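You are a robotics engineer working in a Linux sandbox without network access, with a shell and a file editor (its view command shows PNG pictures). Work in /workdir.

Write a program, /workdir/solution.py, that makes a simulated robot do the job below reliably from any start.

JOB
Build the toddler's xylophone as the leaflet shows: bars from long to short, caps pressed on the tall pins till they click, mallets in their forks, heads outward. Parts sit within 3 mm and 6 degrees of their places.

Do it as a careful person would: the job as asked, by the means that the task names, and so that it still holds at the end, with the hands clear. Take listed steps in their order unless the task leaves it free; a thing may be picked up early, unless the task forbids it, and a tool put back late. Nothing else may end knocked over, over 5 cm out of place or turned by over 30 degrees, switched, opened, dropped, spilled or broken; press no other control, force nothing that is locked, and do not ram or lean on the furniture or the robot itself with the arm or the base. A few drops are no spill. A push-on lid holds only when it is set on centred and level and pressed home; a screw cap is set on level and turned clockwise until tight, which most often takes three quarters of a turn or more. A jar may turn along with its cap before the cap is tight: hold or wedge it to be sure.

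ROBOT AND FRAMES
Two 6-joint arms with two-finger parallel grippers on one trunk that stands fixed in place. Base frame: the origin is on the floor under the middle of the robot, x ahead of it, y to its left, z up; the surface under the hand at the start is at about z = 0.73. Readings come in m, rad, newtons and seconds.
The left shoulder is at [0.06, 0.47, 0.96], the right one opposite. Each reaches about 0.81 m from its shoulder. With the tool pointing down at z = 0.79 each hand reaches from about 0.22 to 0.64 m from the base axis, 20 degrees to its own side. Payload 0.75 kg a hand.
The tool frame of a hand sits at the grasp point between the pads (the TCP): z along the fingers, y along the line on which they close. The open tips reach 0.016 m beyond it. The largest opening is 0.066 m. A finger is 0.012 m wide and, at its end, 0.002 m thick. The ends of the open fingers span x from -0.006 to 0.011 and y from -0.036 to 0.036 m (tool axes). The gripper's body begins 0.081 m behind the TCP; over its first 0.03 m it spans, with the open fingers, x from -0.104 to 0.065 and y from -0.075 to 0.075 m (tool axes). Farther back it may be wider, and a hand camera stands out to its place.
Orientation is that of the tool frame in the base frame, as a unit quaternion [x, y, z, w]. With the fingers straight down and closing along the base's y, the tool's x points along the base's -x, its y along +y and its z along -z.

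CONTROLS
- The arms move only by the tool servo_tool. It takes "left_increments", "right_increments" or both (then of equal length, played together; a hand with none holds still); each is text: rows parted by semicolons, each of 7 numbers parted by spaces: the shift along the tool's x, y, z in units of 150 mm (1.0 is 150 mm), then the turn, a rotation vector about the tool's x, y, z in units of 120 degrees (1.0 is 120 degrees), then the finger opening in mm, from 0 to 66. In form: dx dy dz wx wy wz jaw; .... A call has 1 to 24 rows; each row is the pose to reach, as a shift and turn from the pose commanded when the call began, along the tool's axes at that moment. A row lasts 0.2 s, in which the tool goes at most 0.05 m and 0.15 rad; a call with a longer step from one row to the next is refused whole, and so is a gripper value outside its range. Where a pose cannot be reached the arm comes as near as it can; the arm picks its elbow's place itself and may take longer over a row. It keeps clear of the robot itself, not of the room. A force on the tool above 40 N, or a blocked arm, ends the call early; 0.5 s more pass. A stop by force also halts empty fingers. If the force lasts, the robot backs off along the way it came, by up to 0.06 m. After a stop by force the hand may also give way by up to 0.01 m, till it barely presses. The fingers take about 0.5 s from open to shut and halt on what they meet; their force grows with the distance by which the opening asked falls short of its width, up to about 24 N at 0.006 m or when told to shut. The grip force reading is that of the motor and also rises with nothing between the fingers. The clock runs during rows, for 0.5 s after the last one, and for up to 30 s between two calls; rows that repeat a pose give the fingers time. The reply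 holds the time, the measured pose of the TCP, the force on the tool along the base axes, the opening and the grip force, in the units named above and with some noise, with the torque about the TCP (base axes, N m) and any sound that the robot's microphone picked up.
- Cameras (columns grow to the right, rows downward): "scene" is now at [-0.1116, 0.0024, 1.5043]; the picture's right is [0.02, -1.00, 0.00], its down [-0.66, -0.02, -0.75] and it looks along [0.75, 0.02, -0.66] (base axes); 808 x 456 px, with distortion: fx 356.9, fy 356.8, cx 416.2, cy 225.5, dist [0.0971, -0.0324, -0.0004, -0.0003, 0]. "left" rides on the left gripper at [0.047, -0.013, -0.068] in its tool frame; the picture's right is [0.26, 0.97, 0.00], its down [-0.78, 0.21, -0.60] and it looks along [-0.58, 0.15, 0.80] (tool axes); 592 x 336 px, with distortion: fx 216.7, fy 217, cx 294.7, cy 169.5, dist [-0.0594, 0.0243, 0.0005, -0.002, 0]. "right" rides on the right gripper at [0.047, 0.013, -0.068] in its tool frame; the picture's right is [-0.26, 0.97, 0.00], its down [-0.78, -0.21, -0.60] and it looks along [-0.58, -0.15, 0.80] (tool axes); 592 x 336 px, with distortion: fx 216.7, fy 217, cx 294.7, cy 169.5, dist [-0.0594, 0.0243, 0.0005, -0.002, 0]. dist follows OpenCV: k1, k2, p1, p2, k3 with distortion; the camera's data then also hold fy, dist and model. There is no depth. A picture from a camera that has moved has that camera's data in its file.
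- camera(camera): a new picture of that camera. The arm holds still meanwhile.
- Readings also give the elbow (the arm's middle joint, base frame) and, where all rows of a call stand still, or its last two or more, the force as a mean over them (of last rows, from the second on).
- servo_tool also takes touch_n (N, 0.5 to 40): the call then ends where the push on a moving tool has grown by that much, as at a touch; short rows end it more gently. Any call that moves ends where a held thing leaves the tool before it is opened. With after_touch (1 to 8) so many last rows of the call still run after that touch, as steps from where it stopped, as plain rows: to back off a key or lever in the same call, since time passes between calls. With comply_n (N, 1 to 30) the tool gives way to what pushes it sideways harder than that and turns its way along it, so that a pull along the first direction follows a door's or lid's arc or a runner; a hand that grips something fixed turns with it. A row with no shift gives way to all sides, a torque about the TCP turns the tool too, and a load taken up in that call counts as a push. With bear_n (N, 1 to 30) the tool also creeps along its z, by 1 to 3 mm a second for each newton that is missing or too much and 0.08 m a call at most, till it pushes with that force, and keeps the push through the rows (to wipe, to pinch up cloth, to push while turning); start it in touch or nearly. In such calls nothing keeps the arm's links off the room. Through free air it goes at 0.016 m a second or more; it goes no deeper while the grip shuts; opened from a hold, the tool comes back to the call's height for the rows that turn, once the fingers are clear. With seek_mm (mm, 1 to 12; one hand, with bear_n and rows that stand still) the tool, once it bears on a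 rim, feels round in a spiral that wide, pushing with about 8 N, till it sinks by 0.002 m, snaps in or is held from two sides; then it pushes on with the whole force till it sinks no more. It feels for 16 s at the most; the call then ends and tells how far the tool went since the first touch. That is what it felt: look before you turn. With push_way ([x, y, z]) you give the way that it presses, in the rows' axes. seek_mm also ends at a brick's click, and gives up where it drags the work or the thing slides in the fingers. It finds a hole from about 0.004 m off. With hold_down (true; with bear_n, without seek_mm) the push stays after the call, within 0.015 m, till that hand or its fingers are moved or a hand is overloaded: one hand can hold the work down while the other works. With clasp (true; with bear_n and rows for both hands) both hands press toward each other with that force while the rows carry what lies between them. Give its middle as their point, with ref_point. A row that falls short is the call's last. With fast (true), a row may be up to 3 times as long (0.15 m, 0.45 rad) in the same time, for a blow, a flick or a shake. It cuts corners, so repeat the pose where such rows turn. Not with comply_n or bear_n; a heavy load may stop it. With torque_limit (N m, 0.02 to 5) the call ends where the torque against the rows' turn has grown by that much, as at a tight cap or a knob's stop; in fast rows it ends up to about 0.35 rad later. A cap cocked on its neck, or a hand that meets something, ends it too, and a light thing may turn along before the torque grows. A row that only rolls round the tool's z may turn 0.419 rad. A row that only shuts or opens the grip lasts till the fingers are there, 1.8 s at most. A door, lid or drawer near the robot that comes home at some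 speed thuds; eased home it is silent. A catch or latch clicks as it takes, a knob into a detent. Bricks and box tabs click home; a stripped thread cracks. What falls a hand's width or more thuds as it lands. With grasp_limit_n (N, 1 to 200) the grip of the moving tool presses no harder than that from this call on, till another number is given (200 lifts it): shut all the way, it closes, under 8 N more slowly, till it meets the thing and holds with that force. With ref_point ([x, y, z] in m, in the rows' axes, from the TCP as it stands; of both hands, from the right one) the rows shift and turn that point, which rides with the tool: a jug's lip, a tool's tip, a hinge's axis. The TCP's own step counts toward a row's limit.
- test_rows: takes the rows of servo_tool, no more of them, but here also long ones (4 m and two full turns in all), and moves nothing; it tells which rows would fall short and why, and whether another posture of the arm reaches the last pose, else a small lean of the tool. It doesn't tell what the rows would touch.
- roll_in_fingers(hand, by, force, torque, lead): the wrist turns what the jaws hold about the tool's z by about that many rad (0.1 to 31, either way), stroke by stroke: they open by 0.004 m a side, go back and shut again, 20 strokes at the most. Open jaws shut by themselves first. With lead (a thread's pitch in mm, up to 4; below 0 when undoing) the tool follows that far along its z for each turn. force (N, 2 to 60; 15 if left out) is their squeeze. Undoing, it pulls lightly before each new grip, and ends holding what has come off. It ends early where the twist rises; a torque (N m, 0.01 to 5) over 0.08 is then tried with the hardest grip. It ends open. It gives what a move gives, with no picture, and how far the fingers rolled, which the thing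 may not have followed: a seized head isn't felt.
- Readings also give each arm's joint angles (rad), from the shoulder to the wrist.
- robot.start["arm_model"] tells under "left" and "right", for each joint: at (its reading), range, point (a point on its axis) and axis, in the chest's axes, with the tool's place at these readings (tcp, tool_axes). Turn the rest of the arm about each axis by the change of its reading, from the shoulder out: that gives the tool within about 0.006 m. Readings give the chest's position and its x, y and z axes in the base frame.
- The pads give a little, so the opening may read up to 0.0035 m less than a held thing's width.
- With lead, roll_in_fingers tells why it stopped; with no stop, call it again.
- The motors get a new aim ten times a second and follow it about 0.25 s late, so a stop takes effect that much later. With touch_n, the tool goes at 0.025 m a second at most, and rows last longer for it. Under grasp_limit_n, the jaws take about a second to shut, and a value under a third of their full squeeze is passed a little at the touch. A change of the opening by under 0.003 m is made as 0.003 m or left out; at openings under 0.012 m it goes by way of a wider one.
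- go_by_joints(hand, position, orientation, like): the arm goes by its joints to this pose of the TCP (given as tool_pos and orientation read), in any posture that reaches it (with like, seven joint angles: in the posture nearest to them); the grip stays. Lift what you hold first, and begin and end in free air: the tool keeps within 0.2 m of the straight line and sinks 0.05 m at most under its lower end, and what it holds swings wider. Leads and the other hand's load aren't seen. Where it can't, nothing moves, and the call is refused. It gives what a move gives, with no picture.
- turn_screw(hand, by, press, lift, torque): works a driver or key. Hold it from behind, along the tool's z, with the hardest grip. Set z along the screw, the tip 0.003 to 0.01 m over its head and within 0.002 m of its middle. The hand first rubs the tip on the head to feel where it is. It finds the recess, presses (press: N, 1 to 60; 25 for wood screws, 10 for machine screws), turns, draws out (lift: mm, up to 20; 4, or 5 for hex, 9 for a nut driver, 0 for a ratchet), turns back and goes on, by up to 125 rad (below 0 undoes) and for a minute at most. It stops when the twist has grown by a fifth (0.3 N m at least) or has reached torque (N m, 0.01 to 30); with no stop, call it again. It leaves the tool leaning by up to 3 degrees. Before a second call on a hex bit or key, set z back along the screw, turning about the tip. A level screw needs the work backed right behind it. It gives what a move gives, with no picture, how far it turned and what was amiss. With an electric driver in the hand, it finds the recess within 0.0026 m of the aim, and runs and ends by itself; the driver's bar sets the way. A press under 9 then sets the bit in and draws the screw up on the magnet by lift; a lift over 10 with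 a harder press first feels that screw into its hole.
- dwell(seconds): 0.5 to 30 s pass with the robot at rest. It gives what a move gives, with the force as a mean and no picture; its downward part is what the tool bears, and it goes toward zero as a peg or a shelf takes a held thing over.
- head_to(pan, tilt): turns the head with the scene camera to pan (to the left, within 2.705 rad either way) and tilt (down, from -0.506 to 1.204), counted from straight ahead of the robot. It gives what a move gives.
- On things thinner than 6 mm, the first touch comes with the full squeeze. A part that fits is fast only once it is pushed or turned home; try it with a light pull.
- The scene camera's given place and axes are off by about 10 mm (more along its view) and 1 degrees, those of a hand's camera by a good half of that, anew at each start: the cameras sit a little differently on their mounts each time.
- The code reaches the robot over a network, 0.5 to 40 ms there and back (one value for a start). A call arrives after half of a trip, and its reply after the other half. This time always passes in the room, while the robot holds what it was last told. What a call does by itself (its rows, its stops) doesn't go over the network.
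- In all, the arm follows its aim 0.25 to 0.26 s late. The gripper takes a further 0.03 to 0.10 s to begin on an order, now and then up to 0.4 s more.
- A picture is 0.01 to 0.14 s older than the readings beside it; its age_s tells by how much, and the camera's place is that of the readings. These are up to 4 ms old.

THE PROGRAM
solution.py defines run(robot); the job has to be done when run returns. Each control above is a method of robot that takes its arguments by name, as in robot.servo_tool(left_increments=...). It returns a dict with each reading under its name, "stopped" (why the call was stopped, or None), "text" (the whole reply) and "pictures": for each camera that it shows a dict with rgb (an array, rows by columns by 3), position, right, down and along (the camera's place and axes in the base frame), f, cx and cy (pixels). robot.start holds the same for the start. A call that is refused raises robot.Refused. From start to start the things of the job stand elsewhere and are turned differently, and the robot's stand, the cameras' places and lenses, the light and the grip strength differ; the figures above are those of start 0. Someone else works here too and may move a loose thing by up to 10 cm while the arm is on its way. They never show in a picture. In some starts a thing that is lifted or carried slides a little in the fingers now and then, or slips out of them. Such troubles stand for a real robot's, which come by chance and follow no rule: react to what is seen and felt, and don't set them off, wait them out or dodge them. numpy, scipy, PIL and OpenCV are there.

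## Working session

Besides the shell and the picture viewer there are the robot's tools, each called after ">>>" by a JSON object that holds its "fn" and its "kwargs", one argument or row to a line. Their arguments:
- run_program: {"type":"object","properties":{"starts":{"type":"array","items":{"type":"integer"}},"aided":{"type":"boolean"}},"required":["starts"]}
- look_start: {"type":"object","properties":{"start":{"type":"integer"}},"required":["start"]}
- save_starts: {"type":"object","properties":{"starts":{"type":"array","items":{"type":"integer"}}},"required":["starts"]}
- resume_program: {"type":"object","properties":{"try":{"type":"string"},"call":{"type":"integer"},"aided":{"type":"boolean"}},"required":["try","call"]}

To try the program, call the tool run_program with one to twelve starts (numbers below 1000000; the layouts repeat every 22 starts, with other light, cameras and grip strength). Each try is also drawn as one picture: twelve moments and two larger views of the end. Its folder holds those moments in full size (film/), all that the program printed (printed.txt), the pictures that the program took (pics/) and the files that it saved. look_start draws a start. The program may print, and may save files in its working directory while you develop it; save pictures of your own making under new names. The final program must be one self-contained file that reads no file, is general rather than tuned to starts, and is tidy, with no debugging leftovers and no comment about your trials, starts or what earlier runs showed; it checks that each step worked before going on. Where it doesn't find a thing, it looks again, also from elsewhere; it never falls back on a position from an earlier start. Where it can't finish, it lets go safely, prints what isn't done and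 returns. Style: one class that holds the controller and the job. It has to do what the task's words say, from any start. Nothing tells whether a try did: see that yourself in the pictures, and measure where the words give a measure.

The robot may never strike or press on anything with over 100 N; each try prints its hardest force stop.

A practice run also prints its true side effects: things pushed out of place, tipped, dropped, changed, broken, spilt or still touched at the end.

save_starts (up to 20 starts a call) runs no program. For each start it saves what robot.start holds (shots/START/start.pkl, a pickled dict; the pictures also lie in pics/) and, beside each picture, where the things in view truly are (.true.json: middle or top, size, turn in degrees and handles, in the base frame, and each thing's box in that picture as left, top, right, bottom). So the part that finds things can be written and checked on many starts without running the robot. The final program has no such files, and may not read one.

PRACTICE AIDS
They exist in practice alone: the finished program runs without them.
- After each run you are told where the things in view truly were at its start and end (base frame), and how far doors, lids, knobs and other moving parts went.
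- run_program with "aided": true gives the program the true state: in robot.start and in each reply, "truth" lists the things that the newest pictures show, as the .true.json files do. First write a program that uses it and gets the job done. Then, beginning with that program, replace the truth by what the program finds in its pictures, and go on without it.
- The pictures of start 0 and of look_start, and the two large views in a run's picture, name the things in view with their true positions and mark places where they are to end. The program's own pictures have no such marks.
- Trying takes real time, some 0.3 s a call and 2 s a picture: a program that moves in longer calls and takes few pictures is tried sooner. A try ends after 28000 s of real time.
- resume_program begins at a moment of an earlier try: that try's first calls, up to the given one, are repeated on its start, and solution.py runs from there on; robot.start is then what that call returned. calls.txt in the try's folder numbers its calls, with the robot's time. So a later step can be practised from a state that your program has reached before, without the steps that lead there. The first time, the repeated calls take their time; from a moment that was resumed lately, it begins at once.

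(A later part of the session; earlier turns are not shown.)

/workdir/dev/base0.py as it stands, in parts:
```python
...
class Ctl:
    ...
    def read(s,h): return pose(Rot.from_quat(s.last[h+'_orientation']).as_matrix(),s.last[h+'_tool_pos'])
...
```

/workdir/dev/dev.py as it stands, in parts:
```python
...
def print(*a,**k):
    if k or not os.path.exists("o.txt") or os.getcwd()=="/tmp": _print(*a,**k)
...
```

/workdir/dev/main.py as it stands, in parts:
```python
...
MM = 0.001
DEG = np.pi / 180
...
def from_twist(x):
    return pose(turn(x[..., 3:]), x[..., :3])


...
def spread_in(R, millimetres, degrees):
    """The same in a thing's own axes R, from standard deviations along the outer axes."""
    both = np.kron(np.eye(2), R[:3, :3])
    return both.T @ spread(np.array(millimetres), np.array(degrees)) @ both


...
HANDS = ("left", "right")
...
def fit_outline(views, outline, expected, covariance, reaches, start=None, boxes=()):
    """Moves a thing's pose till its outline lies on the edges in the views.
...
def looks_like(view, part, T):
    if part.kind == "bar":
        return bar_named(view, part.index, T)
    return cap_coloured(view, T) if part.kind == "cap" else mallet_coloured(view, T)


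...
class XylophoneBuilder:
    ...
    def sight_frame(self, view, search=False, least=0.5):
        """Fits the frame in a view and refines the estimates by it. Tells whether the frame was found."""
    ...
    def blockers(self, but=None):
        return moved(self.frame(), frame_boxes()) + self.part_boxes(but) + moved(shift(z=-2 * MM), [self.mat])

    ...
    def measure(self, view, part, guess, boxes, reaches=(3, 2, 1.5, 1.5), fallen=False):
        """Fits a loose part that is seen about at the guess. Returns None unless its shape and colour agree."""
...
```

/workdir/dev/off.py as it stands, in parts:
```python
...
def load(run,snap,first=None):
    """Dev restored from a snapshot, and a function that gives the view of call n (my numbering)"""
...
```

```bash
cd /workdir; sed -n 1,362p src/b_models.py | grep -n "def \|^[A-Z_, ]* =" | head -100; grep -n "def bar_outline" -A32 src/b_models.py; grep -n "def bar_grips" -A32 src/b_models.py; grep -n "def new_part" -A45 src/b_models.py; cat dev/off.py; cat dev/t54.py
```

```text
5:MAT_HEIGHT, TABLE, MAT_BORDER = 0.739, -9 * MM, 7 * MM
6:PLATE_NEAR, PLATE_FAR, PLATE_HALF_WIDTH = -91.1 * MM, 93 * MM, 185 * MM
7:PLATE_BOTTOM, PLATE_TOP = 2.2 * MM, 14.2 * MM
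8:PLATE_TAPER = 0.0435                                         # the slope of its far edge
9:BAR_NAMES = ("red", "orange", "yellow", "green", "teal", "blue", "purple", "pink")
10:BAR_LENGTH = 0.16 * 2 ** (-np.array([0, 2, 4, 5, 7, 9, 11, 12]) / 24)
11:BAR_WIDTH, BAR_THICKNESS, HOLE_RADIUS = 24 * MM, 11 * MM, 3.5 * MM
12:HOLE_OFFSET = 0.276 * BAR_LENGTH
13:SLOT_X, SLOT_Y = 33.4 * MM, (3.5 - np.arange(8)) * 44 * MM
14:DOT_RADIUS = 8.7 * MM
15:RAILS = ((70.85 * MM, 0.0435), (-3.93 * MM, -0.0443))        # x at the middle, and slope
16:RAIL_TOP, RAIL_HALF_LENGTH, FELT_HALF_WIDTH = 32.9 * MM, 175.8 * MM, 6 * MM
17:BAR_SEAT, TALL_PIN, SHORT_PIN = RAIL_TOP + 6.5 * MM, RAIL_TOP + 22 * MM, RAIL_TOP + 16 * MM
18:CAP_RADIUS, CAP_HEIGHT, CAP_SEAT = 8 * MM, 14 * MM, RAIL_TOP + 20 * MM
19:FORK_X, FORK_Y, FORK_SEAT = -74.5 * MM, (35 * MM, 135 * MM), 15.5 * MM
20:HEAD_Y, HEAD_RADIUS, HANDLE_RADIUS, HANDLE_LENGTH = 165.3 * MM, 13 * MM, 6.05 * MM, 148 * MM
22:WOOD = np.array([185.0, 150.0, 100.0])
23:DOT_COLOURS = np.array([[170, 35, 20], [205, 115, 15], [195, 160, 30], [80, 125, 40],
25:BAR_HUES = np.array([9, 27.5, 44.4, 88, 167, 208.5, 292, 359])
26:BAR_SATURATIONS = np.array([0.86, 0.82, 0.71, 0.59, 0.54, 0.42, 0.34, 0.31])
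27:BAR_CHROMAS = np.array([145, 160, 150, 72, 68, 60, 42, 62])
30:def box(T, half):
34:def moved(T, boxes):
38:TRUNK_PLATE = box(shift(z=0.065), [0.19, 1, 0.045])
41:def leaflet_box(mat):
47:def fork_boxes(x, y, floor):
51:def plate_boxes():
56:def rail_boxes():
60:def frame_boxes():
71:def bar_boxes(index):
75:def cap_boxes():
79:def mallet_boxes():
85:def corners_of(boxes):
89:def finger_pieces(jaw):
98:def body_pieces(hand):
107:def clearances(pieces, poses, boxes, enough=0.04):
135:def edge(a, b, outward, mix=(0, 0, 0), step=4 * MM):
142:def ring(centre, radius, mix=(0, 0, 0), count=16):
148:def carried(outline, T):
153:def frame_outline(seated, eye):
176:def finger_outline(jaw, eye):
179:        def at(x, y, z):
188:def bar_outline(index, eye):
204:def turned_outline(eye, profile, count, step):
221:def cap_outline(eye):
229:def mallet_outline(eye):
244:PAD = np.array([4, 0, 13.5]) * MM        # the spot between the fingertips that is brought to a part's middle
245:TIP = np.array([0, 0, 16]) * MM          # the spot with which the shut fingers press
246:SIGHT = about(EY, 28 * DEG)              # turns the hand camera's line of sight to that spot onto the tool's z
247:JAW_SPARE = 9 * MM
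248:BAR_BALANCE = 49 * MM                    # a bar that is held farther from its middle isn't put on its pins
249:BAR_SLANT = 50 * DEG                     # a bar that was taken on its edge is set down so, and falls flat
250:UPSIDE_DOWN = pose(about(EY, np.pi), np.zeros(3))
253:def bar_grips(index):
263:def cap_grips():
271:def mallet_grips():
285:def new_part(kind, index=None):
320:def width_in(part, grip):
330:def askew(tools, skew):
338:def pushed(T, spot, way, radius):
348:def new_places():
350:    def place(kind, index, name, seat):
188:def bar_outline(index, eye):
189-    half = np.array([BAR_LENGTH[index], BAR_WIDTH, BAR_THICKNESS]) / 2
190-    rows = []
191-    for along, first, second in ((0, 1, 2), (1, 2, 0), (2, 0, 1)):
192-        for signs in grid((1, -1), (1, -1)):
193-            out = np.zeros(3)
194-            out[[first, second]] = signs
195-            facing = (eye - out * half) * out > 0
196-            if facing.sum() == 1:
197-                reach = np.eye(3)[along] * (half - 1.5 * MM)
198-                rows.append(edge(out * half - reach, out * half + reach, out, step=(3 if along == 0 else 1.5) * MM))
199-    for end in (1, -1):
200-        rows.append(ring([end * HOLE_OFFSET[index], 0, np.copysign(half[2], eye[2])], HOLE_RADIUS, count=14))
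201-    return np.vstack(rows)
202-
203-
204-def turned_outline(eye, profile, count, step):
205-    """The silhouette of a convex thing that is round about z. The profile gives radii and heights, upward."""
206-    radii, heights = np.transpose(profile)
207-    faces = np.vstack([[0, -1], np.c_[np.diff(heights), -np.diff(radii)], [0, 1]])
208-    rows = []
209-    for k, (radius, z) in enumerate(profile):
210-        rim = ring([0, 0, z], radius, count=count)
211-        outs = [unit(rim[:, 6:9] * sideways + EZ * upward) for sideways, upward in faces[k:k + 2]]
212-        rim[:, 6:9] = unit(outs[0] + outs[1])
213-        rows.append(rim[np.not_equal(*[((eye - rim[:, :3]) * out).sum(1) > 0 for out in outs])])
214-    if length(eye[:2]) > radii[0]:
215-        for angle in np.arctan2(eye[1], eye[0]) + np.array([1, -1]) * np.arccos(radii[0] / length(eye[:2])):
216-            out = np.array([np.cos(angle), np.sin(angle), 0])
217-            rows.append(edge(radii[0] * out + heights[0] * EZ, radii[0] * out + heights[1] * EZ, out, step=step))
218-    return np.vstack(rows)
219-
220-
253:def bar_grips(index):
254-    """Grips near the middle, at the very ends for a bar close beside another, and for one that stands on its edge."""
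255-    ends = np.outer((1, -1), BAR_LENGTH[index] / 2 - np.array([6, 16]) * MM).ravel()
256-    along, tilt, roll = np.vstack([
257-        grid(np.r_[np.arange(-35, 46, 10) * MM, ends[abs(ends) > BAR_BALANCE]], np.arange(-55, 56, 5) * DEG, [0]),
258-        grid(np.arange(-35, 46, 20) * MM, np.arange(-50, 51, 10) * DEG, (90 * DEG, -90 * DEG))]).T
259-    grips = pose(leaning(0 * tilt, tilt), np.c_[along, 0 * along, np.where(roll, 7 * MM, 1.5 * MM)]) @ shift(*-PAD)
260-    return pose(about(EX, roll), np.zeros(3)) @ grips, np.minimum(((along - 5 * MM) / 0.025) ** 2, 4)
261-
262-
263-def cap_grips():
264-    """Grips across the cap, and by its two ends for one that lies against something."""
265-    higher, tilt = grid((0, 3 * MM), np.arange(-180, 180, 5) * DEG).T
266-    across = pose(leaning(0 * tilt, tilt), np.outer(higher * np.sign(np.cos(tilt)), EZ))
267-    by_ends = pose(about(EZ, np.arange(0, 15, 5) * DEG) @ about(EX, 90 * DEG), np.zeros(3))
268-    return np.concatenate([across, by_ends, UPSIDE_DOWN @ by_ends]) @ shift(*-PAD), np.r_[1.0 * (higher > 0), [2.5] * 6]
269-
270-
271-def mallet_grips():
272-    """Grips on the handle and on the head, and a coarser set of shallow ones for a mallet that lies among things."""
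273-    along, azimuth, tilt, depth = np.vstack([
274-        grid(np.arange(-65, -19, 5), (0, 180), np.arange(-55, 56, 5), [4]),
275-        grid([0], np.arange(-90, 91, 6), np.arange(-180, 180, 6), [4]),
276-        grid(np.arange(-125, -19, 15), (0, 180), np.arange(-55, 56, 10), [0]),
277-        grid([0], np.arange(-90, 91, 12), np.arange(-180, 180, 12), [0])]).T * np.c_[[MM, DEG, DEG, MM]]
278-    grips = pose(leaning(azimuth, tilt), np.outer(along, EX)) @ pose(np.eye(3), np.outer(depth, EZ) - PAD)
279-    pieces = np.concatenate([finger_pieces(2 * HEAD_RADIUS), body_pieces("left"), body_pieces("right")])
280-    clear = (along < 0) | (clearances(pieces, grips, mallet_boxes()[1:]) > 3 * MM)
281-    costs = np.where(along < 0, (np.minimum(along + 0.065, 0) / 0.03) ** 2, 1.5) + 2.5 * (depth == 0)
282-    return grips[clear], costs[clear]
283-
284-
285-def new_part(kind, index=None):
285:def new_part(kind, index=None):
286-    """A part's pose T is None while it is held or isn't known; its seat is its pose on the frame.
287-
288-    Its symmetries are the turns that leave it as it is, its rests the ways to set it down on a level,
289-    its tumbles the ways that it can have fallen, and its marks the points that have to meet the frame.
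290-    """
291-    part = SimpleNamespace(kind=kind, index=index, name=kind, T=None, seat=None, in_hand=None,
292-                           failures=0, shoves=0, snags=0)
293-    yaws = np.arange(0, 360, 15) * DEG
294-    if kind == "bar":
295-        part.name, part.boxes, part.outline = BAR_NAMES[index] + " bar", bar_boxes(index), partial(bar_outline, index)
296-        part.grips, part.costs = bar_grips(index)
297-        part.symmetries = pose(about(EZ, [0, np.pi]), np.zeros(3))
298-        aslant = pose(about(EZ, yaws[::2]) @ about(EX, BAR_SLANT), EZ * np.hypot(BAR_WIDTH, BAR_THICKNESS) / 2)
299-        part.rests = np.concatenate([pose(about(EZ, yaws[:12]), EZ * BAR_THICKNESS / 2), aslant])
300-        part.tumbles = about(EX, np.arange(-75, 91, 15) * DEG)
301-        part.marks = np.array([[end * HOLE_OFFSET[index], 0, -BAR_THICKNESS / 2] for end in (1, -1)])
302-    elif kind == "cap":
303-        part.boxes, part.outline = cap_boxes(), cap_outline
304-        part.grips, part.costs = cap_grips()
305-        part.symmetries = pose(about(EZ, yaws), np.zeros(3))
306-        on_its_side = pose(about(EZ, yaws) @ about(EY, 90 * DEG), EZ * CAP_RADIUS)
307-        part.rests = np.concatenate([[shift(z=CAP_HEIGHT / 2)], on_its_side])
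308-        part.tumbles = part.rests[[0, *range(1, 25, 2)], :3, :3]
309-        part.marks = np.array([[0, 0, -CAP_HEIGHT / 2]])
310-    else:
311-        part.boxes, part.outline = mallet_boxes(), mallet_outline
312-        part.grips, part.costs = mallet_grips()
313-        part.symmetries = pose(about(EX, np.arange(0, 360, 6) * DEG), np.zeros(3))
314-        part.rests = pose(about(EZ, yaws) @ about(EY, (HANDLE_RADIUS - HEAD_RADIUS) / HANDLE_LENGTH), EZ * HEAD_RADIUS)
315-        part.tumbles = [np.eye(3)]
316-        part.marks = np.array([[y - HEAD_Y, 0, 0] for y in FORK_Y])
317-    return part
318-
319-
320-def width_in(part, grip):
321-    """How wide the fingers have to be to pass the part."""
322-    if part.kind == "mallet":
323-        return 2 * np.where(apply(grip, [PAD])[..., 0, 0] > -HEAD_RADIUS, HEAD_RADIUS, HANDLE_RADIUS)
324-    if part.kind == "cap":
325-        return np.where(abs(grip[..., 2, 1]) > 0.7, CAP_HEIGHT, 2 * CAP_RADIUS)
326-    skew = np.round(np.arcsin(abs(grip[..., 0, 1])) / (6 * DEG)) * 6 * DEG
327-    return np.where(abs(grip[..., 2, 1]) > 0.8, BAR_THICKNESS, BAR_WIDTH / np.cos(skew) + 26 * MM * np.tan(skew))
328-
329-
330-def askew(tools, skew):
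exec(open('/workdir/dev/main.py').read())
exec(open('/workdir/dev/dev.py').read())
import sys,glob,json
sys.path.insert(0,'/workdir/dev'); from sheet import sheet
def replay(run,cls=XylophoneBuilder):
    L=pickle.load(open(run+'/log.pkl','rb')); s=cls(SimpleNamespace(start=L[0][2])); V=[]
    for i,l in enumerate(L):
        if 'left_tool_pos' in l[2]: s.reading=l[2]
        if l[0]=='camera' and l[1]['camera']!='scene':
            s.robot.camera=lambda camera:l[2]; v=s.look(l[1]['camera']); v.n=i+1; V.append(v)
    return s,V
from PIL import Image
def load(run,snap,first=None):
    """Dev restored from a snapshot, and a function that gives the view of call n (my numbering)"""
    L=pickle.load(open(run+'/log.pkl','rb')); snap=os.path.abspath(snap); run=os.path.abspath(run); cwd=os.getcwd(); os.chdir('/tmp')
    s=Dev(SimpleNamespace(start=[x[2] for x in L if 'left_tool_pos' in x[2]][-1])); s.restore(snap); os.chdir(cwd)
    last=int([l for l in open(run+'/o.txt')][-1].split()[0]); n0=last-len(L)
    cams=[n0+i+1 for i,l in enumerate(L) if l[0]=='camera']
    files=sorted(glob.glob(run+'/pics/*.png'),key=lambda f:int(os.path.basename(f).split('_')[0]))[-len(cams):]
    def view(n):
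        l=L[n-n0-1]; f=files[cams.index(n)]; h=l[1]['camera']; assert h in f
        p=json.load(open(f[:-3]+'json')); p['rgb']=np.array(Image.open(f))[...,:3]
        s.reading=[x[2] for x in L[:n-n0] if 'left_tool_pos' in x[2]][-1]; s.robot.camera=lambda camera:{**l[2],'pictures':{h:p}}; s.robot.Refused=ValueError
        v=s.look(h); v.n=n; return v
    s.L=L; s.n0=n0; s.cams=cams
    return s,view
import sys,re,numpy as np
np.set_printoptions(suppress=True,precision=1)
for d in sys.argv[1:]:
    prev=None; last=''
    for l in open(d+'/o.txt'):
        m=re.match(r'(\d+) \d+   frame \d+ \S+ \d+ \[(.*?)\]',l)
        if 'route' in l: last=l.strip()[:110]
        if m and int(m[1])>45:
            p=np.array(m[2].split(),float)
            if prev is not None and (np.hypot(*(p-prev)[:2])>1.5 or abs(p-prev)[2]>.6): print(d,m[1],p-prev,'|',last)
            prev=p
```

```bash
cd /workdir; ls runs/041_start154/s; cat > dev/t55.py <<'E'
exec(open('/workdir/dev/off.py').read())
run='runs/041_start154'
snaps=sorted((int(f.split('_')[-1][:-4]),f) for f in glob.glob(run+'/s/*.pkl'))
checks=[int(os.path.basename(f)[:3]) for f in sorted(glob.glob(run+'/d/*_check.jpg'))]
A=from_twist(np.r_[np.array([539.8,98,53.8])*MM,np.array([-65.8,-23.8,16.7])*DEG]); B=from_twist(np.r_[np.array([522.3,119.6,55.9])*MM,np.array([88.4,25.9,26.6])*DEG])
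for n in checks:
    if n<95 or 290<n<529: continue
    snap=[f for k,f in snaps if k<n][-1]
    if n==530: snap=[f for k,f in snaps if k>=n][0]
    s,view=load(run,snap); s.say=lambda *a:None; s.pic=lambda *a:None
    part=next(p for p in s.parts if p.name=='orange bar'); T=A if n<290 else B; part.T=T
    s.correction={h:np.eye(4) for h in HANDS}
    v=view(n); T0=v.T.copy(); out=[]
    for corrected in (0,1):
        ok=corrected and s.sight_frame(v,least=0.6)
        f=fit_outline([v],part.outline,T,spread_in(T,(2,2,1),(1,1,2)),(6,4,3,2,1.5,1.5),boxes=s.blockers(part))
        out.append('%s %s %.2f %3d %4.1f %s'%(int(ok),(f.T-T)[:3,3]*1000,f.share,f.count,f.strain,int(looks_like(v,part,f.T))))
    print(n,v.hand,' | '.join(out),(v.T-T0)[:3,3]*1000)
E
python3 dev/t55.py
```

```text
fill_294.pkl
fill_341.pkl
fill_387.pkl
fill_39.pkl
fill_412.pkl
fill_448.pkl
fill_477.pkl
fill_526.pkl
fill_79.pkl
setback_101.pkl
setback_104.pkl
setback_133.pkl
setback_136.pkl
setback_143.pkl
setback_146.pkl
setback_186.pkl
setback_203.pkl
setback_207.pkl
setback_222.pkl
setback_244.pkl
setback_257.pkl
setback_270.pkl
setback_530.pkl
setback_564.pkl
setback_566.pkl
setback_569.pkl
setback_571.pkl
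setback_573.pkl
setback_578.pkl
setback_582.pkl
setback_607.pkl
setback_611.pkl
setback_615.pkl
setback_620.pkl
setback_622.pkl
setback_624.pkl
setback_628.pkl
setback_630.pkl
setback_633.pkl
setback_89.pkl
100 right 0 [-1.  -0.5  1.9] 0.93  63  7.3 1 | 1 [-1.1 -0.6  2. ] 0.88  61  7.8 1 [-0.3 -0.2  0.6]
103 right 0 [-0.4  0.8 -0.6] 0.78  77  1.3 1 | 1 [ 0.6  0.8 -0.2] 0.78  78  0.8 1 [0.2 0.5 0.5]
132 right 0 [-2.7 -1.   1.1] 0.93  89  7.4 1 | 1 [-3.  -1.1  1.2] 0.94  93  8.5 1 [-0.4 -0.1  0.7]
135 right 0 [-0.3  1.  -0.3] 0.78  80  1.0 1 | 1 [ 0.4  1.1 -0.1] 0.78  80  0.7 1 [ 0.   0.4 -0.3]
142 right 0 [-0.8  0.2  1.9] 0.93  62  7.6 1 | 1 [-1.2  0.1  2. ] 0.84  57  8.5 1 [-0.3 -0.1  0.9]
145 right 0 [-1.3  1.  -0.1] 0.94 126  7.3 1 | 1 [-0.9  0.9  0.7] 0.94 126  7.8 1 [-0.4 -0.4  0.7]
174 right 0 [ 0.1  1.2 -0.7] 0.79 107  1.6 1 | 1 [ 1.1  1.  -0.3] 0.79 108  1.1 1 [ 0.6 -0.4 -0.2]
178 right 0 [-0.3  1.3 -0.2] 0.79 104  1.3 1 | 1 [0.6 1.5 0.2] 0.80 106  2.1 1 [-0.4  0.5 -1.4]
179 right 0 [-0.4  1.2 -0.2] 0.82 109  1.3 1 | 1 [0.6 1.5 0.1] 0.83 110  2.1 1 [-0.3  0.6 -1.4]
181 right 0 [-0.4  1.2 -0.3] 0.78 100  1.5 1 | 1 [0.8 1.6 0. ] 0.77  99  2.0 1 [-0.3  0.6 -1.3]
182 right 0 [-0.3  1.4 -0.3] 0.80 103  1.1 1 | 1 [ 0.8  1.6 -0. ] 0.80 103  1.9 1 [-0.2  0.5 -1.4]
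184 right 0 [-0.3  1.3 -0.2] 0.75  91  1.5 1 | 1 [0.6 1.5 0.2] 0.76  93  2.0 1 [-0.4  0.2 -1. ]
185 right 0 [-0.4  1.2 -0.2] 0.79  95  1.6 1 | 1 [0.4 1.3 0.2] 0.80  97  2.2 1 [-0.3  0.3 -0.9]
202 right 0 [-1.7  0.4  0.9] 1.00  77  8.0 1 | 1 [-2.1  0.1  1. ] 1.00  79  8.1 1 [-0.4 -0.2  0.8]
206 left 0 [-0.7  0.3 -0.2] 0.99 157  1.5 1 | 1 [-0.6  0.1  0.6] 0.99 157  1.4 1 [ 0.2 -0.6  0.8]
210 right 0 [-0.7  0.9 -0.6] 0.88 106  1.4 1 | 1 [ 0.2  1.5 -0.2] 0.88 106  1.3 1 [-0.5  0.6 -0.9]
213 right 0 [-0.5  1.6 -0.4] 0.90 103  1.6 1 | 1 [ 0.3  1.6 -0.2] 0.90 103  1.6 1 [-0.4  0.2 -0.9]
214 right 0 [-0.8  1.5 -0.3] 0.88 100  1.2 1 | 1 [-0.   1.5 -0. ] 0.85  98  1.1 1 [-0.4  0.1 -0.8]
216 right 0 [-0.3  2.  -0.6] 0.89  92  1.8 1 | 1 [ 0.5  1.5 -0.5] 0.89  93  1.3 1 [ 0.1 -0.3 -0.4]
217 right 0 [ 0.   2.2 -0.5] 0.84  87  2.0 1 | 1 [ 0.9  1.7 -0.3] 0.85  90  1.4 1 [ 0.1 -0.3 -0.3]
220 right 0 [-0.4  1.7 -0.6] 0.82  86  1.8 1 | 1 [ 0.5  1.9 -0.3] 0.84  90  1.6 1 [-0.5  0.4 -0.2]
221 right 0 [-0.4  1.7 -0.2] 0.86  92  1.7 1 | 1 [ 0.2  1.8 -0. ] 0.86  94  2.4 1 [-0.5  0.1 -1. ]
236 right 0 [-0.2  1.5 -0.6] 0.81 106  1.8 1 | 1 [ 0.7  1.5 -0.3] 0.81 107  1.3 1 [ 0.4 -0.6 -0.4]
239 right 0 [-0.5  1.4 -0.4] 0.80 103  1.5 1 | 1 [ 0.2  1.4 -0.2] 0.81 104  1.3 1 [ 0.1 -0.2 -0.6]
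240 right 0 [-0.3  1.5 -0.4] 0.80 101  1.6 1 | 1 [ 0.4  1.3 -0.2] 0.81 103  1.2 1 [ 0.5 -0.7 -0.4]
242 right 0 [-0.6  1.6 -0.2] 0.79  98  1.5 1 | 1 [0.4 1.8 0. ] 0.79  98  2.0 1 [-0.2  0.4 -1.3]
243 right 0 [-0.7  1.6 -0.2] 0.79  98  1.4 1 | 1 [ 0.4  1.8 -0.1] 0.80  99  2.0 1 [-0.2  0.5 -1.3]
256 right 0 [-2.2  0.4  1.2] 1.00  80 10.7 1 | 1 [-2.   0.1  1.2] 1.00  80 10.5 1 [-0.3 -0.3  0.6]
266 left 0 [-0.7  0.3 -0.6] 0.98 125  1.3 1 | 1 [-0.4  0.1  0.3] 0.98 127  0.6 1 [ 0.5 -0.7  1. ]
269 left 0 [-1.   0.2 -0.1] 0.97  31  0.9 1 | 1 [-1.   0.2 -0.1] 0.97  31  1.0 1 [-0.2  0.1  0. ]
278 left 0 [-0.9 -0.2  0.1] 0.99 132  1.2 1 | 1 [-0.8  0.2  0.7] 0.99 132  1.4 1 [0.1 0.2 0.7]
281 left 0 [-0.   0.2 -0.3] 0.95  61  1.4 1 | 1 [-0.3  0.5 -0.3] 0.95  61  1.3 1 [-0.3  0.   0. ]
530 left 0 [-1.3  0.3  1.2] 0.84  73  2.1 1 | 1 [-1.6 -0.3  0.7] 0.87  76  1.2 1 [ 0.3 -0.3 -0.3]
556 left 0 [-1.9 -0.   0.1] 0.87 109  1.1 1 | 1 [-1.7 -0.2  0.5] 0.86 108  1.2 1 [ 0.2 -0.2  0.4]
559 left 0 [-1.8 -0.3  0.5] 0.80  98  1.2 1 | 1 [-1.8 -0.4  0.7] 0.80  98  1.5 1 [ 0.2 -0.   0.6]
560 left 0 [-1.7 -0.3  0.6] 0.80  97  1.3 1 | 1 [-1.6 -0.2  1. ] 0.79  97  1.8 1 [ 0.2 -0.1  0.6]
562 left 0 [-1.9 -0.3  0.1] 0.98 123  1.0 1 | 1 [-1.8 -0.5  0.5] 0.98 123  1.2 1 [ 0.4 -0.2  0.5]
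563 left 0 [-1.9 -0.3  0.1] 0.96 121  1.0 1 | 1 [-1.8 -0.5  0.5] 0.97 122  1.2 1 [ 0.3 -0.2  0.5]
566 left 0 [-1.4 -0.6  1. ] 0.97 120  1.8 1 | 1 [-1.4 -0.2  0.9] 0.98 119  1.6 1 [-0.7  1.2 -0.1]
568 left 0 [-1.1 -1.   0.1] 0.86  75  4.8 1 | 0 [-1.1 -1.   0.1] 0.86  75  4.8 1 [0. 0. 0.]
571 left 0 [-1.9 -0.4  0.4] 0.93 102  1.4 1 | 1 [-1.8 -0.4  0.8] 0.93 102  1.8 1 [ 0.3 -0.3  0.5]
573 left 0 [-0.2  0.1  0.1] 0.84  72  5.0 1 | 1 [-0.2  0.6  0.3] 0.84  72  5.9 1 [-0.9  1.1  0.2]
577 left 0 [-1.  -1.1  0.1] 0.98  46  0.9 1 | 1 [-0.6 -0.5  1.2] 1.00  47  1.7 1 [-0.3  0.8  1.9]
582 left 0 [-1.3 -0.1  1. ] 0.83 107  2.0 1 | 1 [-2.  -0.5  0.7] 0.81 105  1.9 1 [ 0.3  0.4 -0.6]
590 left 0 [-1.3 -0.6  0.1] 0.97  65  5.2 1 | 0 [-1.3 -0.6  0.1] 0.97  65  5.2 1 [0. 0. 0.]
593 left 0 [-1.4 -0.9  0.4] 0.83  68  4.2 1 | 0 [-1.4 -0.9  0.4] 0.83  68  4.2 1 [0. 0. 0.]
594 left 0 [-1.3 -0.8  0.4] 0.83  68  4.2 1 | 1 [-1.5  0.2  0.8] 0.83  68  5.2 1 [-0.4  0.6  0.8]
596 left 0 [-1.  -0.7  0.4] 1.00  61  4.0 1 | 0 [-1.  -0.7  0.4] 1.00  61  4.0 1 [0. 0. 0.]
597 left 0 [-1.  -0.7  0.4] 0.98  60  4.1 1 | 0 [-1.  -0.7  0.4] 0.98  60  4.1 1 [0. 0. 0.]
599 left 0 [-0.9 -0.9  0.4] 0.97  58  3.9 1 | 0 [-0.9 -0.9  0.4] 0.97  58  3.9 1 [0. 0. 0.]
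600 left 0 [-0.9 -0.9  0.4] 0.97  58  4.0 1 | 0 [-0.9 -0.9  0.4] 0.97  58  4.0 1 [0. 0. 0.]
611 left 0 [-1.7 -0.1  0.4] 0.89  85  0.9 1 | 1 [-1.7 -0.3  0.6] 0.88  84  1.2 1 [ 0.4 -0.1  0.3]
615 left 0 [-1.9 -0.1  0.5] 0.93  82  1.6 1 | 1 [-2.  -0.3  0.6] 0.92  81  1.9 1 [ 0.2  0.  -0.2]
619 left 0 [-0.5 -1.   1.3] 0.96  43  3.0 1 | 0 [-0.5 -1.   1.3] 0.96  43  3.0 1 [0. 0. 0.]
622 left 0 [-1.3 -0.8 -0. ] 0.80  66  4.3 1 | 0 [-1.3 -0.8 -0. ] 0.80  66  4.3 1 [0. 0. 0.]
624 left 0 [-1.9 -0.2  0.7] 0.94 118  1.7 1 | 1 [-1.6  0.1  1. ] 0.94 118  2.0 1 [0.7 0.  0.3]
628 left 0 [-1.1 -0.9  0.8] 0.98  79  4.2 1 | 1 [-1.3 -0.2  0.9] 0.98  79  4.8 1 [-0.7  1.2  0. ]
630 left 0 [-1.  -0.9  0.2] 0.91  62  4.5 1 | 1 [-1.3  0.4  0.4] 0.91  62  4.2 1 [-0.1  0.5  0.5]
632 left 0 [-2.1 -0.1  0.1] 0.99 160  1.5 1 | 1 [-1.6 -0.2  0.5] 0.99 161  1.3 1 [ 0.7 -0.4  0.5]
```

```bash
cd /workdir; grep -n "def spread_in" -A8 src/a_geometry.py; awk '$1>=85 && $1<=222' runs/041_start154/o.txt | grep -v '  frame' | cut -c1-150; cat > dev/t56.py <<'E'
exec(open('/workdir/dev/off.py').read())
run='runs/041_start154'
snaps=sorted((int(f.split('_')[-1][:-4]),f) for f in glob.glob(run+'/s/*.pkl'))
def P(*a): return from_twist(np.r_[np.array(a[:3])*MM,np.array(a[3:])*DEG])
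A=P(539.8,98,53.8,-65.8,-23.8,16.7); B=P(521.3,119.4,56.3,88.4,25.9,26.6)
chains=[(A,A,(236,239,240,242,243)),(A,A,(174,178,179,181)),(A,A,(100,103)),(A,A,(256,)),(B,B,(530,)),(P(522.7,118.3,63.7,89.2,20.9,28.3),B,(556,559,560,562,563)),(P(527,123.6,67,79.8,38.5,12.2),B,(582,556,559)),(B,B,(590,593,594,596,597,599,600)),(P(528.5,124.9,63.4,79.3,38.3,12.4),B,(611,615,624))]
for T0,true,ns in chains:
  for mode in ('measure','iso'):
    T=T0; out=[]
    for n in ns:
        snap=[f for k,f in snaps if k<n][-1]
        if n==530: snap=[f for k,f in snaps if k>=n][0]
        s,view=load(run,snap); s.say=lambda *a:None; s.pic=lambda *a:None
        part=next(p for p in s.parts if p.name=='orange bar'); part.T=T
        s.correction={h:np.eye(4) for h in HANDS}
        v=view(n)
        if mode=='measure': f=s.measure(v,part,T,s.blockers(part),(6,4,3,2,1.5,1.5))
        else: f=fit_outline([v],part.outline,T,spread_in(T,(3,3,3),(2,2,2)),(6,4,3,2,1.5,1.5),boxes=s.blockers(part))
        if f: T=f.T
        out.append('%d '%n+('%s %.2f'%((f.T-true)[:3,3]*1000,f.share) if f else 'None'))
    print(mode,' | '.join(out))
E
python3 dev/t56.py
```

```text
102:def spread_in(R, millimetres, degrees):
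103-    """The same in a thing's own axes R, from standard deviations along the outer axes."""
104-    both = np.kron(np.eye(2), R[:3, :3])
105-    return both.T @ spread(np.array(millimetres), np.array(degrees)) @ both
106-
107-
108-def leaning(azimuth, tilt):
109-    """The tool's axes when it leans by tilt toward azimuth, with its camera on top."""
110-    return about(EZ, azimuth) @ about(EY, -np.asarray(tilt)) @ np.diag([1.0, -1.0, -1.0])
86 152   gripped w 23.0 short 0.7 [ 0.9 -0.  -0. ]
87 154 route orange bar left final cost 0.00 [543.6  74.   51.1] az -0 tilt 30 xz 0.50 lee 0.25
87 157 SETBACK a move was cut short: stopped in row 8 (left hand): the held thing left the tool; the commanded pose is now the measured one
96 170 found orange bar [540.   97.4  53.9 -66.3 -24.4  16.5] 0.99 126
96 170 route orange bar right rest [280.   -0.    4.2 -45.2 -26.1  56. ] cost 3.66 [517.7  80.2  64.9] az 51 tilt 44 xz 0.61 lee 0.11
100 177   check orange bar None
100 177 found orange bar [560.3 104.5  66.7 -69.8 -20.9  21.3] 1.00 62
100 177 SETBACK the orange bar isn't as it was
101 181 route orange bar right rest [ 280.    60.     4.2   29.9  -51.8 -111. ] cost 5.82 [534.9  84.3  83.4] az 46 tilt 47 xz -0.67 lee 0.09
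103 185   check orange bar None
103 185 SETBACK the orange bar isn't as it was
129 239 found orange bar [539.2  98.5  55.2 -68.  -24.2  16.3] 1.00 58
129 239 route orange bar right rest [280.   -0.    4.2 -45.2 -26.1  56. ] cost 4.53 [516.7  81.8  66.6] az 49 tilt 43 xz 0.61 lee 0.10
132 249   check orange bar None
132 249 found orange bar [558.6 102.3  69.2 -69.9 -21.8  20. ] 1.00 72
132 249 SETBACK the orange bar isn't as it was
133 253 route orange bar right rest [ 280.    60.     4.2   29.9  -51.8 -111. ] cost 6.36 [532.7  82.2  85.2] az 45 tilt 48 xz -0.68 lee 0.12
135 258   check orange bar None
135 258 SETBACK the orange bar isn't as it was
139 267 found orange bar [539.9  98.2  54.1 -66.5 -23.1  16.9] 0.99 163
139 267 route orange bar right rest [280.   -0.    4.2 -45.2 -26.1  56. ] cost 5.30 [517.8  81.2  65.7] az 51 tilt 43 xz 0.60 lee 0.10
142 275   check orange bar None
142 275 found orange bar [558.  103.2  66.7 -68.8 -21.2  20.8] 1.00 60
142 275 SETBACK the orange bar isn't as it was
143 278 route orange bar right rest [310.  120.    4.2 -45.2 -26.1  56. ] cost 6.92 [535.5  86.2  78.4] az 47 tilt 48 xz 0.67 lee 0.08
145 279   check orange bar None
145 279 SETBACK the orange bar isn't as it was
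170 342 found orange bar [539.4  98.1  54.4 -66.9 -24.3  16.9] 1.00 163
170 342 route orange bar right rest [ 280.     0.     4.2   29.9  -51.8 -111. ] cost 6.06 [514.5  78.1  68.9] az 51 tilt 44 xz -0.61 lee 0.13
174 353   check orange bar [545.5 102.5  52.  -65.8 -22.1  18.3] d [ 6.1  4.5 -2.4] 0.72 97
178 359   check orange bar [547.  103.6  52.3 -65.8 -22.3  18. ] d [1.5 1.  0.3] 0.76 99
179 359   check orange bar [547.9 104.   51.9 -65.4 -22.4  17.8] d [ 2.3  1.5 -0.1] 0.79 102
181 362   check orange bar [547.8 103.9  51.8 -65.4 -22.4  17.9] d [-0.1 -0.1 -0.1] 0.75 95
182 362   check orange bar [554.7 107.7  51.1 -64.8 -21.7  18.5] d [ 6.9  3.7 -0.7] 0.72 92
184 364   check orange bar [554.1 107.2  50.8 -64.7 -21.6  18.6] d [-0.7 -0.5 -0.4] 0.73 85
185 364   check orange bar None
185 364 SETBACK the orange bar isn't as it was
199 395 found orange bar [539.9  98.6  52.9 -66.3 -23.8  16.5] 1.00 99
199 395 route orange bar right rest [280.   -0.    4.2 -45.2 -26.1  56. ] cost 6.86 [517.7  81.6  64.2] az 51 tilt 44 xz 0.61 lee 0.10
202 401   check orange bar None
202 401 found orange bar [563.3 106.3  68.1 -70.3 -20.7  21.7] 0.99 75
202 401 SETBACK the orange bar isn't as it was
206 410   check orange bar [543.2 102.3  61.3 -71.6 -24.6  15.8] d [-20.1  -4.   -6.8] 0.75 108
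206 410 SETBACK the orange bar isn't as it was
207 412 route orange bar right rest [ 280.     0.     4.2   29.9  -51.8 -111. ] cost 7.15 [517.4  84.   76.4] az 45 tilt 42 xz -0.62 lee 0.08
210 418   check orange bar [553.6 105.5  63.8 -69.8 -23.5  16.9] d [10.4  3.2  2.5] 0.62 87
213 422   check orange bar [552.8 106.   62.9 -70.3 -23.6  16.9] d [-0.8  0.5 -0.8] 0.65 89
214 422   check orange bar [559.7 109.5  61.1 -68.7 -22.9  17.5] d [ 6.1  4.  -2.7] 0.60 90
216 424   check orange bar [560.9 110.2  61.3 -68.7 -23.3  17.1] d [1.2 0.7 0.2] 0.61 84
217 424   check orange bar [561.8 110.7  60.4 -67.7 -23.8  16.7] d [ 2.1  1.2 -0.7] 0.62 86
220 429   check orange bar [561.7 110.3  60.  -68.  -23.9  16.6] d [-0.1 -0.4 -0.4] 0.60 84
221 429   check orange bar None
221 429 SETBACK the orange bar isn't as it was
measure 236 [ 0.1  1.7 -1. ] 0.82 | 239 [-0.6  1.4 -0.4] 0.82 | 240 [-0.4  1.5 -0.4] 0.80 | 242 [-0.7  1.6 -0.1] 0.78 | 243 [-1.3  1.3  0.2] 0.77
iso 236 [ 0.1  1.7 -0.9] 0.82 | 239 [-0.5  1.5 -0.5] 0.81 | 240 [-0.4  1.5 -0.4] 0.79 | 242 [-0.7  1.6 -0.1] 0.79 | 243 [-0.7  1.6 -0.1] 0.79
measure 174 [ 3.7  3.2 -2.2] 0.76 | 178 [-0.1  1.4 -0.3] 0.78 | 179 [-0.6  1.1 -0.1] 0.83 | 181 [-0.5  1.2 -0.3] 0.78
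iso 174 [ 0.6  1.5 -1.2] 0.78 | 178 [-0.2  1.3 -0.2] 0.78 | 179 [-0.6  1.1 -0.1] 0.83 | 181 [-0.5  1.2 -0.3] 0.78
measure 100 [-6.8 -3.7  2.2] 0.87 | 103 [-0.   0.9 -0.1] 0.79
iso 100 [-1.1 -1.5  4.4] 0.98 | 103 [-1.   0.4  0.2] 0.80
measure 256 [-6.4 -3.1  4. ] 0.97
iso 256 [-2.7 -1.2  4.4] 1.00
measure 530 [1.9 2.6 6.9] 0.94
iso 530 [2.  2.7 7.4] 0.98
measure 556 [-0.4  0.7  1.9] 0.85 | 559 [0.3 1.4 4.3] 0.74 | 560 [0.3 1.3 4. ] 0.75 | 562 [0.5 2.1 4.8] 0.82 | 563 [1.6 3.5 7.7] 0.75
iso 556 [-0.6  0.5  1.6] 0.83 | 559 [0.2 1.3 4.1] 0.73 | 560 [2.  3.4 9.2] 0.73 | 562 [ 3.   5.9 13.3] 0.76 | 563 [ 5.   8.8 19.9] 0.79
measure 582 None | 556 [1.8 2.4 4.8] 0.73 | 559 [2.2 3.2 7.4] 0.69
iso 582 [ 5.   6.6 16. ] 0.51 | 556 [ 5.8  7.1 21.1] 0.76 | 559 [ 6.4  9.6 24.6] 0.78
measure 590 [-1.  -1.   0.4] 0.96 | 593 [-1.4 -1.5  0.8] 0.82 | 594 [-1.3 -1.5  1.1] 0.84 | 596 [-0.9 -1.4  1.2] 0.98 | 597 [-0.9 -1.4  1.2] 0.98 | 599 [-0.5 -1.5  1.3] 0.97 | 600 [-0.5 -1.5  1.4] 0.97
iso 590 [-0.6 -0.7  0.2] 0.97 | 593 [-0.7 -0.9  0.4] 0.84 | 594 [-1.  -1.3  0.8] 0.84 | 596 [-0.8 -1.3  1. ] 0.98 | 597 [-0.8 -1.3  1. ] 0.98 | 599 [-0.6 -1.5  1.2] 0.97 | 600 [-0.5 -1.5  1.3] 0.97
measure 611 [7.6 7.2 7.8] 0.60 | 615 [12.   9.8  7. ] 0.77 | 624 [14.3 10.5  8.5] 0.63
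iso 611 [7.2 7.  8.7] 0.61 | 615 [7.1 6.9 8.2] 0.68 | 624 [5.9 5.7 9.7] 0.76
```

```bash
cd /workdir; f=$(ls shots/*/pics/*scene.true.json | head -1); python3 - <<E
import json
d=json.load(open('$f'))
for x in (d if isinstance(d,list) else d.get('things',d)):
    print(x)
E
python3 - <<'E'
import cv2,numpy as np,glob
f=sorted(glob.glob('/workdir/runs/041_start154/pics/*.png'),key=lambda f:int(f.split('/')[-1].split('_')[0]))
print(f[-45:])
E
```

```text
{'name': 'xylophone frame', 'centre': [0.521, -0.035, 0.766], 'size': [0.37, 0.192, 0.054], 'yaw': -90.0, 'tilt': 0, 'foot_top_z': [0.739, 0.793], 'box': [373, 252, 518, 318]}
{'name': 'red tone bar', 'centre': [0.595, -0.326, 0.744], 'size': [0.024, 0.16, 0.011], 'yaw': -88.0, 'tilt': 0, 'foot_top_z': [0.739, 0.75], 'box': [544, 259, 559, 293]}
{'name': 'orange tone bar', 'centre': [0.595, 0.2, 0.744], 'size': [0.024, 0.151, 0.011], 'yaw': -93.0, 'tilt': 0, 'foot_top_z': [0.739, 0.75], 'box': [354, 244, 372, 285]}
{'name': 'yellow tone bar', 'centre': [0.575, 0.417, 0.744], 'size': [0.024, 0.143, 0.011], 'yaw': 69.0, 'tilt': 0, 'foot_top_z': [0.739, 0.75], 'box': [266, 248, 307, 286]}
{'name': 'green tone bar', 'centre': [0.595, -0.382, 0.744], 'size': [0.024, 0.138, 0.011], 'yaw': -91.0, 'tilt': 0, 'foot_top_z': [0.739, 0.75], 'box': [556, 254, 579, 290]}
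{'name': 'teal tone bar', 'centre': [0.595, -0.27, 0.744], 'size': [0.024, 0.131, 0.011], 'yaw': -88.0, 'tilt': 0, 'foot_top_z': [0.739, 0.75], 'box': [517, 250, 537, 287]}
{'name': 'blue tone bar', 'centre': [0.485, 0.322, 0.744], 'size': [0.024, 0.123, 0.011], 'yaw': -69.0, 'tilt': 0, 'foot_top_z': [0.739, 0.75], 'box': [305, 273, 320, 313]}
{'name': 'purple tone bar', 'centre': [0.611, -0.467, 0.744], 'size': [0.024, 0.116, 0.011], 'yaw': 119.0, 'tilt': 0, 'foot_top_z': [0.739, 0.75], 'box': [577, 254, 618, 283]}
{'name': 'pink tone bar', 'centre': [0.697, 0.343, 0.744], 'size': [0.024, 0.113, 0.011], 'yaw': -98.0, 'tilt': 0, 'foot_top_z': [0.739, 0.75], 'box': [313, 225, 334, 252]}
{'name': 'xylophone mallet', 'centre': [0.676, 0.062, 0.755], 'size': [0.161, 0.026, 0.026], 'yaw': 90.0, 'tilt': 7, 'foot_top_z': [0.74, 0.769], 'box': [387, 238, 427, 246]}
{'name': 'xylophone mallet', 'centre': [0.675, -0.133, 0.755], 'size': [0.161, 0.026, 0.026], 'yaw': -90.0, 'tilt': 7, 'foot_top_z': [0.74, 0.769], 'box': [450, 241, 503, 249]}
{'name': 'pin cap', 'centre': [0.683, 0.271, 0.746], 'size': [0.016, 0.016, 0.014], 'yaw': 70.0, 'tilt': 0, 'foot_top_z': [0.739, 0.753], 'box': [343, 238, 348, 245]}
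{'name': 'pin cap', 'centre': [0.391, -0.404, 0.746], 'size': [0.016, 0.016, 0.014], 'yaw': -65.0, 'tilt': 0, 'foot_top_z': [0.739, 0.753], 'box': [597, 330, 605, 338]}
{'name': 'pin cap', 'centre': [0.395, 0.183, 0.746], 'size': [0.016, 0.016, 0.014], 'yaw': 4.0, 'tilt': 0, 'foot_top_z': [0.739, 0.753], 'box': [354, 318, 361, 326]}
{'name': 'pin cap', 'centre': [0.37, -0.296, 0.737], 'size': [0.016, 0.016, 0.014], 'yaw': -21.0, 'tilt': 0, 'foot_top_z': [0.73, 0.744], 'box': [551, 337, 559, 346]}
{'name': 'pin cap', 'centre': [0.396, 0.224, 0.746], 'size': [0.016, 0.016, 0.014], 'yaw': -126.0, 'tilt': 0, 'foot_top_z': [0.739, 0.753], 'box': [338, 317, 345, 325]}
['/workdir/runs/041_start154/pics/594_left.png', '/workdir/runs/041_start154/pics/596_left.png', '/workdir/runs/041_start154/pics/598_left.png', '/workdir/runs/041_start154/pics/600_left.png', '/workdir/runs/041_start154/pics/602_left.png', '/workdir/runs/041_start154/pics/605_left.png', '/workdir/runs/041_start154/pics/608_left.png', '/workdir/runs/041_start154/pics/610_left.png', '/workdir/runs/041_start154/pics/613_left.png', '/workdir/runs/041_start154/pics/614_left.png', '/workdir/runs/041_start154/pics/616_left.png', '/workdir/runs/041_start154/pics/617_left.png', '/workdir/runs/041_start154/pics/621_left.png', '/workdir/runs/041_start154/pics/623_left.png', '/workdir/runs/041_start154/pics/626_left.png', '/workdir/runs/041_start154/pics/628_left.png', '/workdir/runs/041_start154/pics/630_left.png', '/workdir/runs/041_start154/pics/632_left.png', '/workdir/runs/041_start154/pics/635_left.png', '/workdir/runs/041_start154/pics/637_left.png', '/workdir/runs/041_start154/pics/639_left.png', '/workdir/runs/041_start154/pics/641_left.png', '/workdir/runs/041_start154/pics/643_left.png', '/workdir/runs/041_start154/pics/645_left.png',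 '/workdir/runs/041_start154/pics/649_left.png', '/workdir/runs/041_start154/pics/650_left.png', '/workdir/runs/041_start154/pics/652_left.png', '/workdir/runs/041_start154/pics/653_left.png', '/workdir/runs/041_start154/pics/655_left.png', '/workdir/runs/041_start154/pics/656_left.png', '/workdir/runs/041_start154/pics/665_left.png', '/workdir/runs/041_start154/pics/667_left.png', '/workdir/runs/041_start154/pics/669_left.png', '/workdir/runs/041_start154/pics/671_left.png', '/workdir/runs/041_start154/pics/673_left.png', '/workdir/runs/041_start154/pics/675_left.png', '/workdir/runs/041_start154/pics/678_left.png', '/workdir/runs/041_start154/pics/680_left.png', '/workdir/runs/041_start154/pics/682_left.png', '/workdir/runs/041_start154/pics/684_left.png', '/workdir/runs/041_start154/pics/687_left.png', '/workdir/runs/041_start154/pics/689_left.png', '/workdir/runs/041_start154/pics/692_left.png', '/workdir/runs/041_start154/pics/694_left.png', '/workdir/runs/041_start154/pics/697_left.png']
```

```bash
cd /workdir; nproc; python3 - <<'E'
import glob,re
for f in sorted(glob.glob('runs/*/o.txt')):
    r=[]
    for l in open(f):
        m=re.match(r'(\d+) \d+ found (\w+ bar|mallet) \[(.*?)\] (\S+) (\d+)',l)
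        if m and int(m[1])>45:
            p=list(map(float,m[3].split()))
            if p[2]>20: r.append('%s %s %s %s %s'%(m[1],m[2],p,m[4],m[5]))
    if r: print(f,len(r)); [print('   ',x) for x in r[:3]]
E
```

```text
2
runs/021_start4/o.txt 1
    730 mallet [440.9, -202.6, 26.1, 0.0, 0.0, -89.9] 0.99 138
runs/023_start32/o.txt 1
    967 mallet [446.3, 115.1, 27.7, 0.0, -0.0, 89.1] 1.00 128
runs/024_start54/o.txt 1
    630 mallet [520.3, 49.4, 53.0, 9.7, -0.3, 176.6] 0.92 132
runs/025_start55/o.txt 3
    117 orange bar [534.2, 142.6, 39.6, 0.3, -0.1, 2.7] 0.99 139
    133 orange bar [522.3, 151.9, 38.2, -1.9, -0.1, 177.5] 0.98 119
    429 orange bar [600.6, 262.3, 51.1, -35.0, 2.3, 157.8] 1.00 138
runs/025_start60/o.txt 3
    129 yellow bar [577.0, 136.9, 49.2, -0.4, -0.8, 37.8] 0.95 110
    951 mallet [495.0, 171.3, 29.4, 0.0, -0.0, 93.1] 0.74 31
    3659 mallet [500.4, 156.1, 61.1, 4.3, -3.6, 99.7] 0.89 126
runs/025_start61/o.txt 5
    196 teal bar [584.4, -89.4, 38.6, 0.9, -0.0, 15.8] 0.97 131
    1959 mallet [492.7, 116.4, 29.1, 0.0, -0.0, 92.3] 0.76 31
    2533 mallet [493.7, 115.1, 27.1, 0.0, -0.0, 92.9] 0.75 30
runs/025_start62/o.txt 6
    101 orange bar [537.3, 94.5, 39.5, 0.2, 8.6, 178.6] 0.99 127
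    402 orange bar [503.8, 152.6, 38.8, 0.2, 0.1, 0.4] 0.93 106
    422 orange bar [454.3, 205.9, 39.5, -0.7, 0.2, 9.9] 1.00 70
runs/025_start64/o.txt 3
    104 orange bar [546.2, 90.7, 38.6, -4.4, -1.0, 0.4] 1.00 164
    142 orange bar [543.2, 126.5, 39.5, 0.2, -2.4, 177.1] 0.94 144
    273 orange bar [550.3, 191.9, 51.0, -35.6, 0.9, 164.3] 0.98 125
runs/025_start68/o.txt 2
    831 mallet [505.2, -128.9, 21.6, -1.2, -1.3, -86.1] 0.91 143
    846 mallet [506.2, -94.9, 22.8, -2.0, -2.6, -75.5] 0.95 94
runs/026_start69/o.txt 1
    709 mallet [616.0, 181.2, 59.8, 12.1, -9.8, 98.7] 0.78 119
runs/026_start70/o.txt 1
    716 mallet [481.0, -201.5, 23.1, -1.3, -1.4, -85.8] 0.96 152
runs/026_start71/o.txt 6
    167 teal bar [556.8, -118.2, 40.6, 1.2, -1.8, 176.5] 0.99 109
    952 mallet [483.2, -200.6, 23.5, -2.2, -2.4, -87.1] 0.99 99
    960 mallet [482.9, -200.9, 22.9, -4.8, -5.1, -87.4] 0.95 147
runs/026_start72/o.txt 1
    402 pink bar [463.4, -116.3, 31.4, 4.9, -20.0, 106.2] 0.86 118
runs/026_start74/o.txt 5
    123 yellow bar [667.8, 71.0, 26.8, 43.8, 42.3, 86.0] 0.92 120
    130 yellow bar [605.1, -55.0, 35.5, 69.6, 67.1, 68.8] 0.84 93
    650 mallet [604.7, 117.5, 28.7, 0.0, -0.0, 122.2] 0.76 31
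runs/026_start77/o.txt 2
    163 green bar [432.8, 6.7, 23.3, -1.8, -13.7, 15.2] 0.89 127
    215 teal bar [571.3, -109.7, 37.5, 6.7, -1.4, 0.6] 0.93 88
runs/026_start78/o.txt 1
    727 mallet [634.3, 155.8, 51.4, 1.0, -1.2, 79.5] 0.92 147
runs/026_start79/o.txt 3
    123 orange bar [513.9, 87.1, 46.0, -3.7, -90.2, -155.0] 0.94 118
    126 orange bar [517.4, 89.7, 29.6, 0.4, 119.8, 132.1] 0.75 92
    160 orange bar [516.4, 91.5, 45.8, 1.5, 125.1, 127.9] 0.86 140
runs/030_start74/o.txt 1
    641 mallet [620.0, 139.9, 58.3, 20.3, -15.5, 103.9] 0.97 146
runs/031_start79/o.txt 1
    121 orange bar [515.7, 91.8, 46.3, -3.1, -126.5, 126.6] 0.96 131
runs/032_start79/o.txt 3
    136 orange bar [516.1, 90.5, 55.7, 0.5, 125.3, 126.7] 1.00 137
    138 orange bar [506.8, 91.7, 51.4, 7.7, 114.9, -133.8] 0.88 113
    167 orange bar [513.3, 94.3, 39.8, -6.4, -0.4, 1.1] 0.96 158
runs/033_start102/o.txt 1
    738 mallet [532.5, 118.7, 71.0, 8.7, -4.1, 129.4] 0.77 99
runs/039_start138/o.txt 1
    712 mallet [572.8, 151.1, 51.0, 0.7, -0.7, 89.8] 0.94 152
runs/039_start151/o.txt 5
    122 orange bar [529.8, 147.2, 44.2, -2.5, -47.9, 172.3] 0.98 85
    138 orange bar [528.0, 143.4, 39.6, 0.1, 10.9, 179.3] 0.97 159
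    146 orange bar [528.2, 144.4, 38.9, -0.2, 1.1, 179.6] 0.97 99
runs/041_start154/o.txt 27
    96 orange bar [540.0, 97.4, 53.9, -66.3, -24.4, 16.5] 0.99 126
    100 orange bar [560.3, 104.5, 66.7, -69.8, -20.9, 21.3] 1.00 62
    129 orange bar [539.2, 98.5, 55.2, -68.0, -24.2, 16.3] 1.00 58
```

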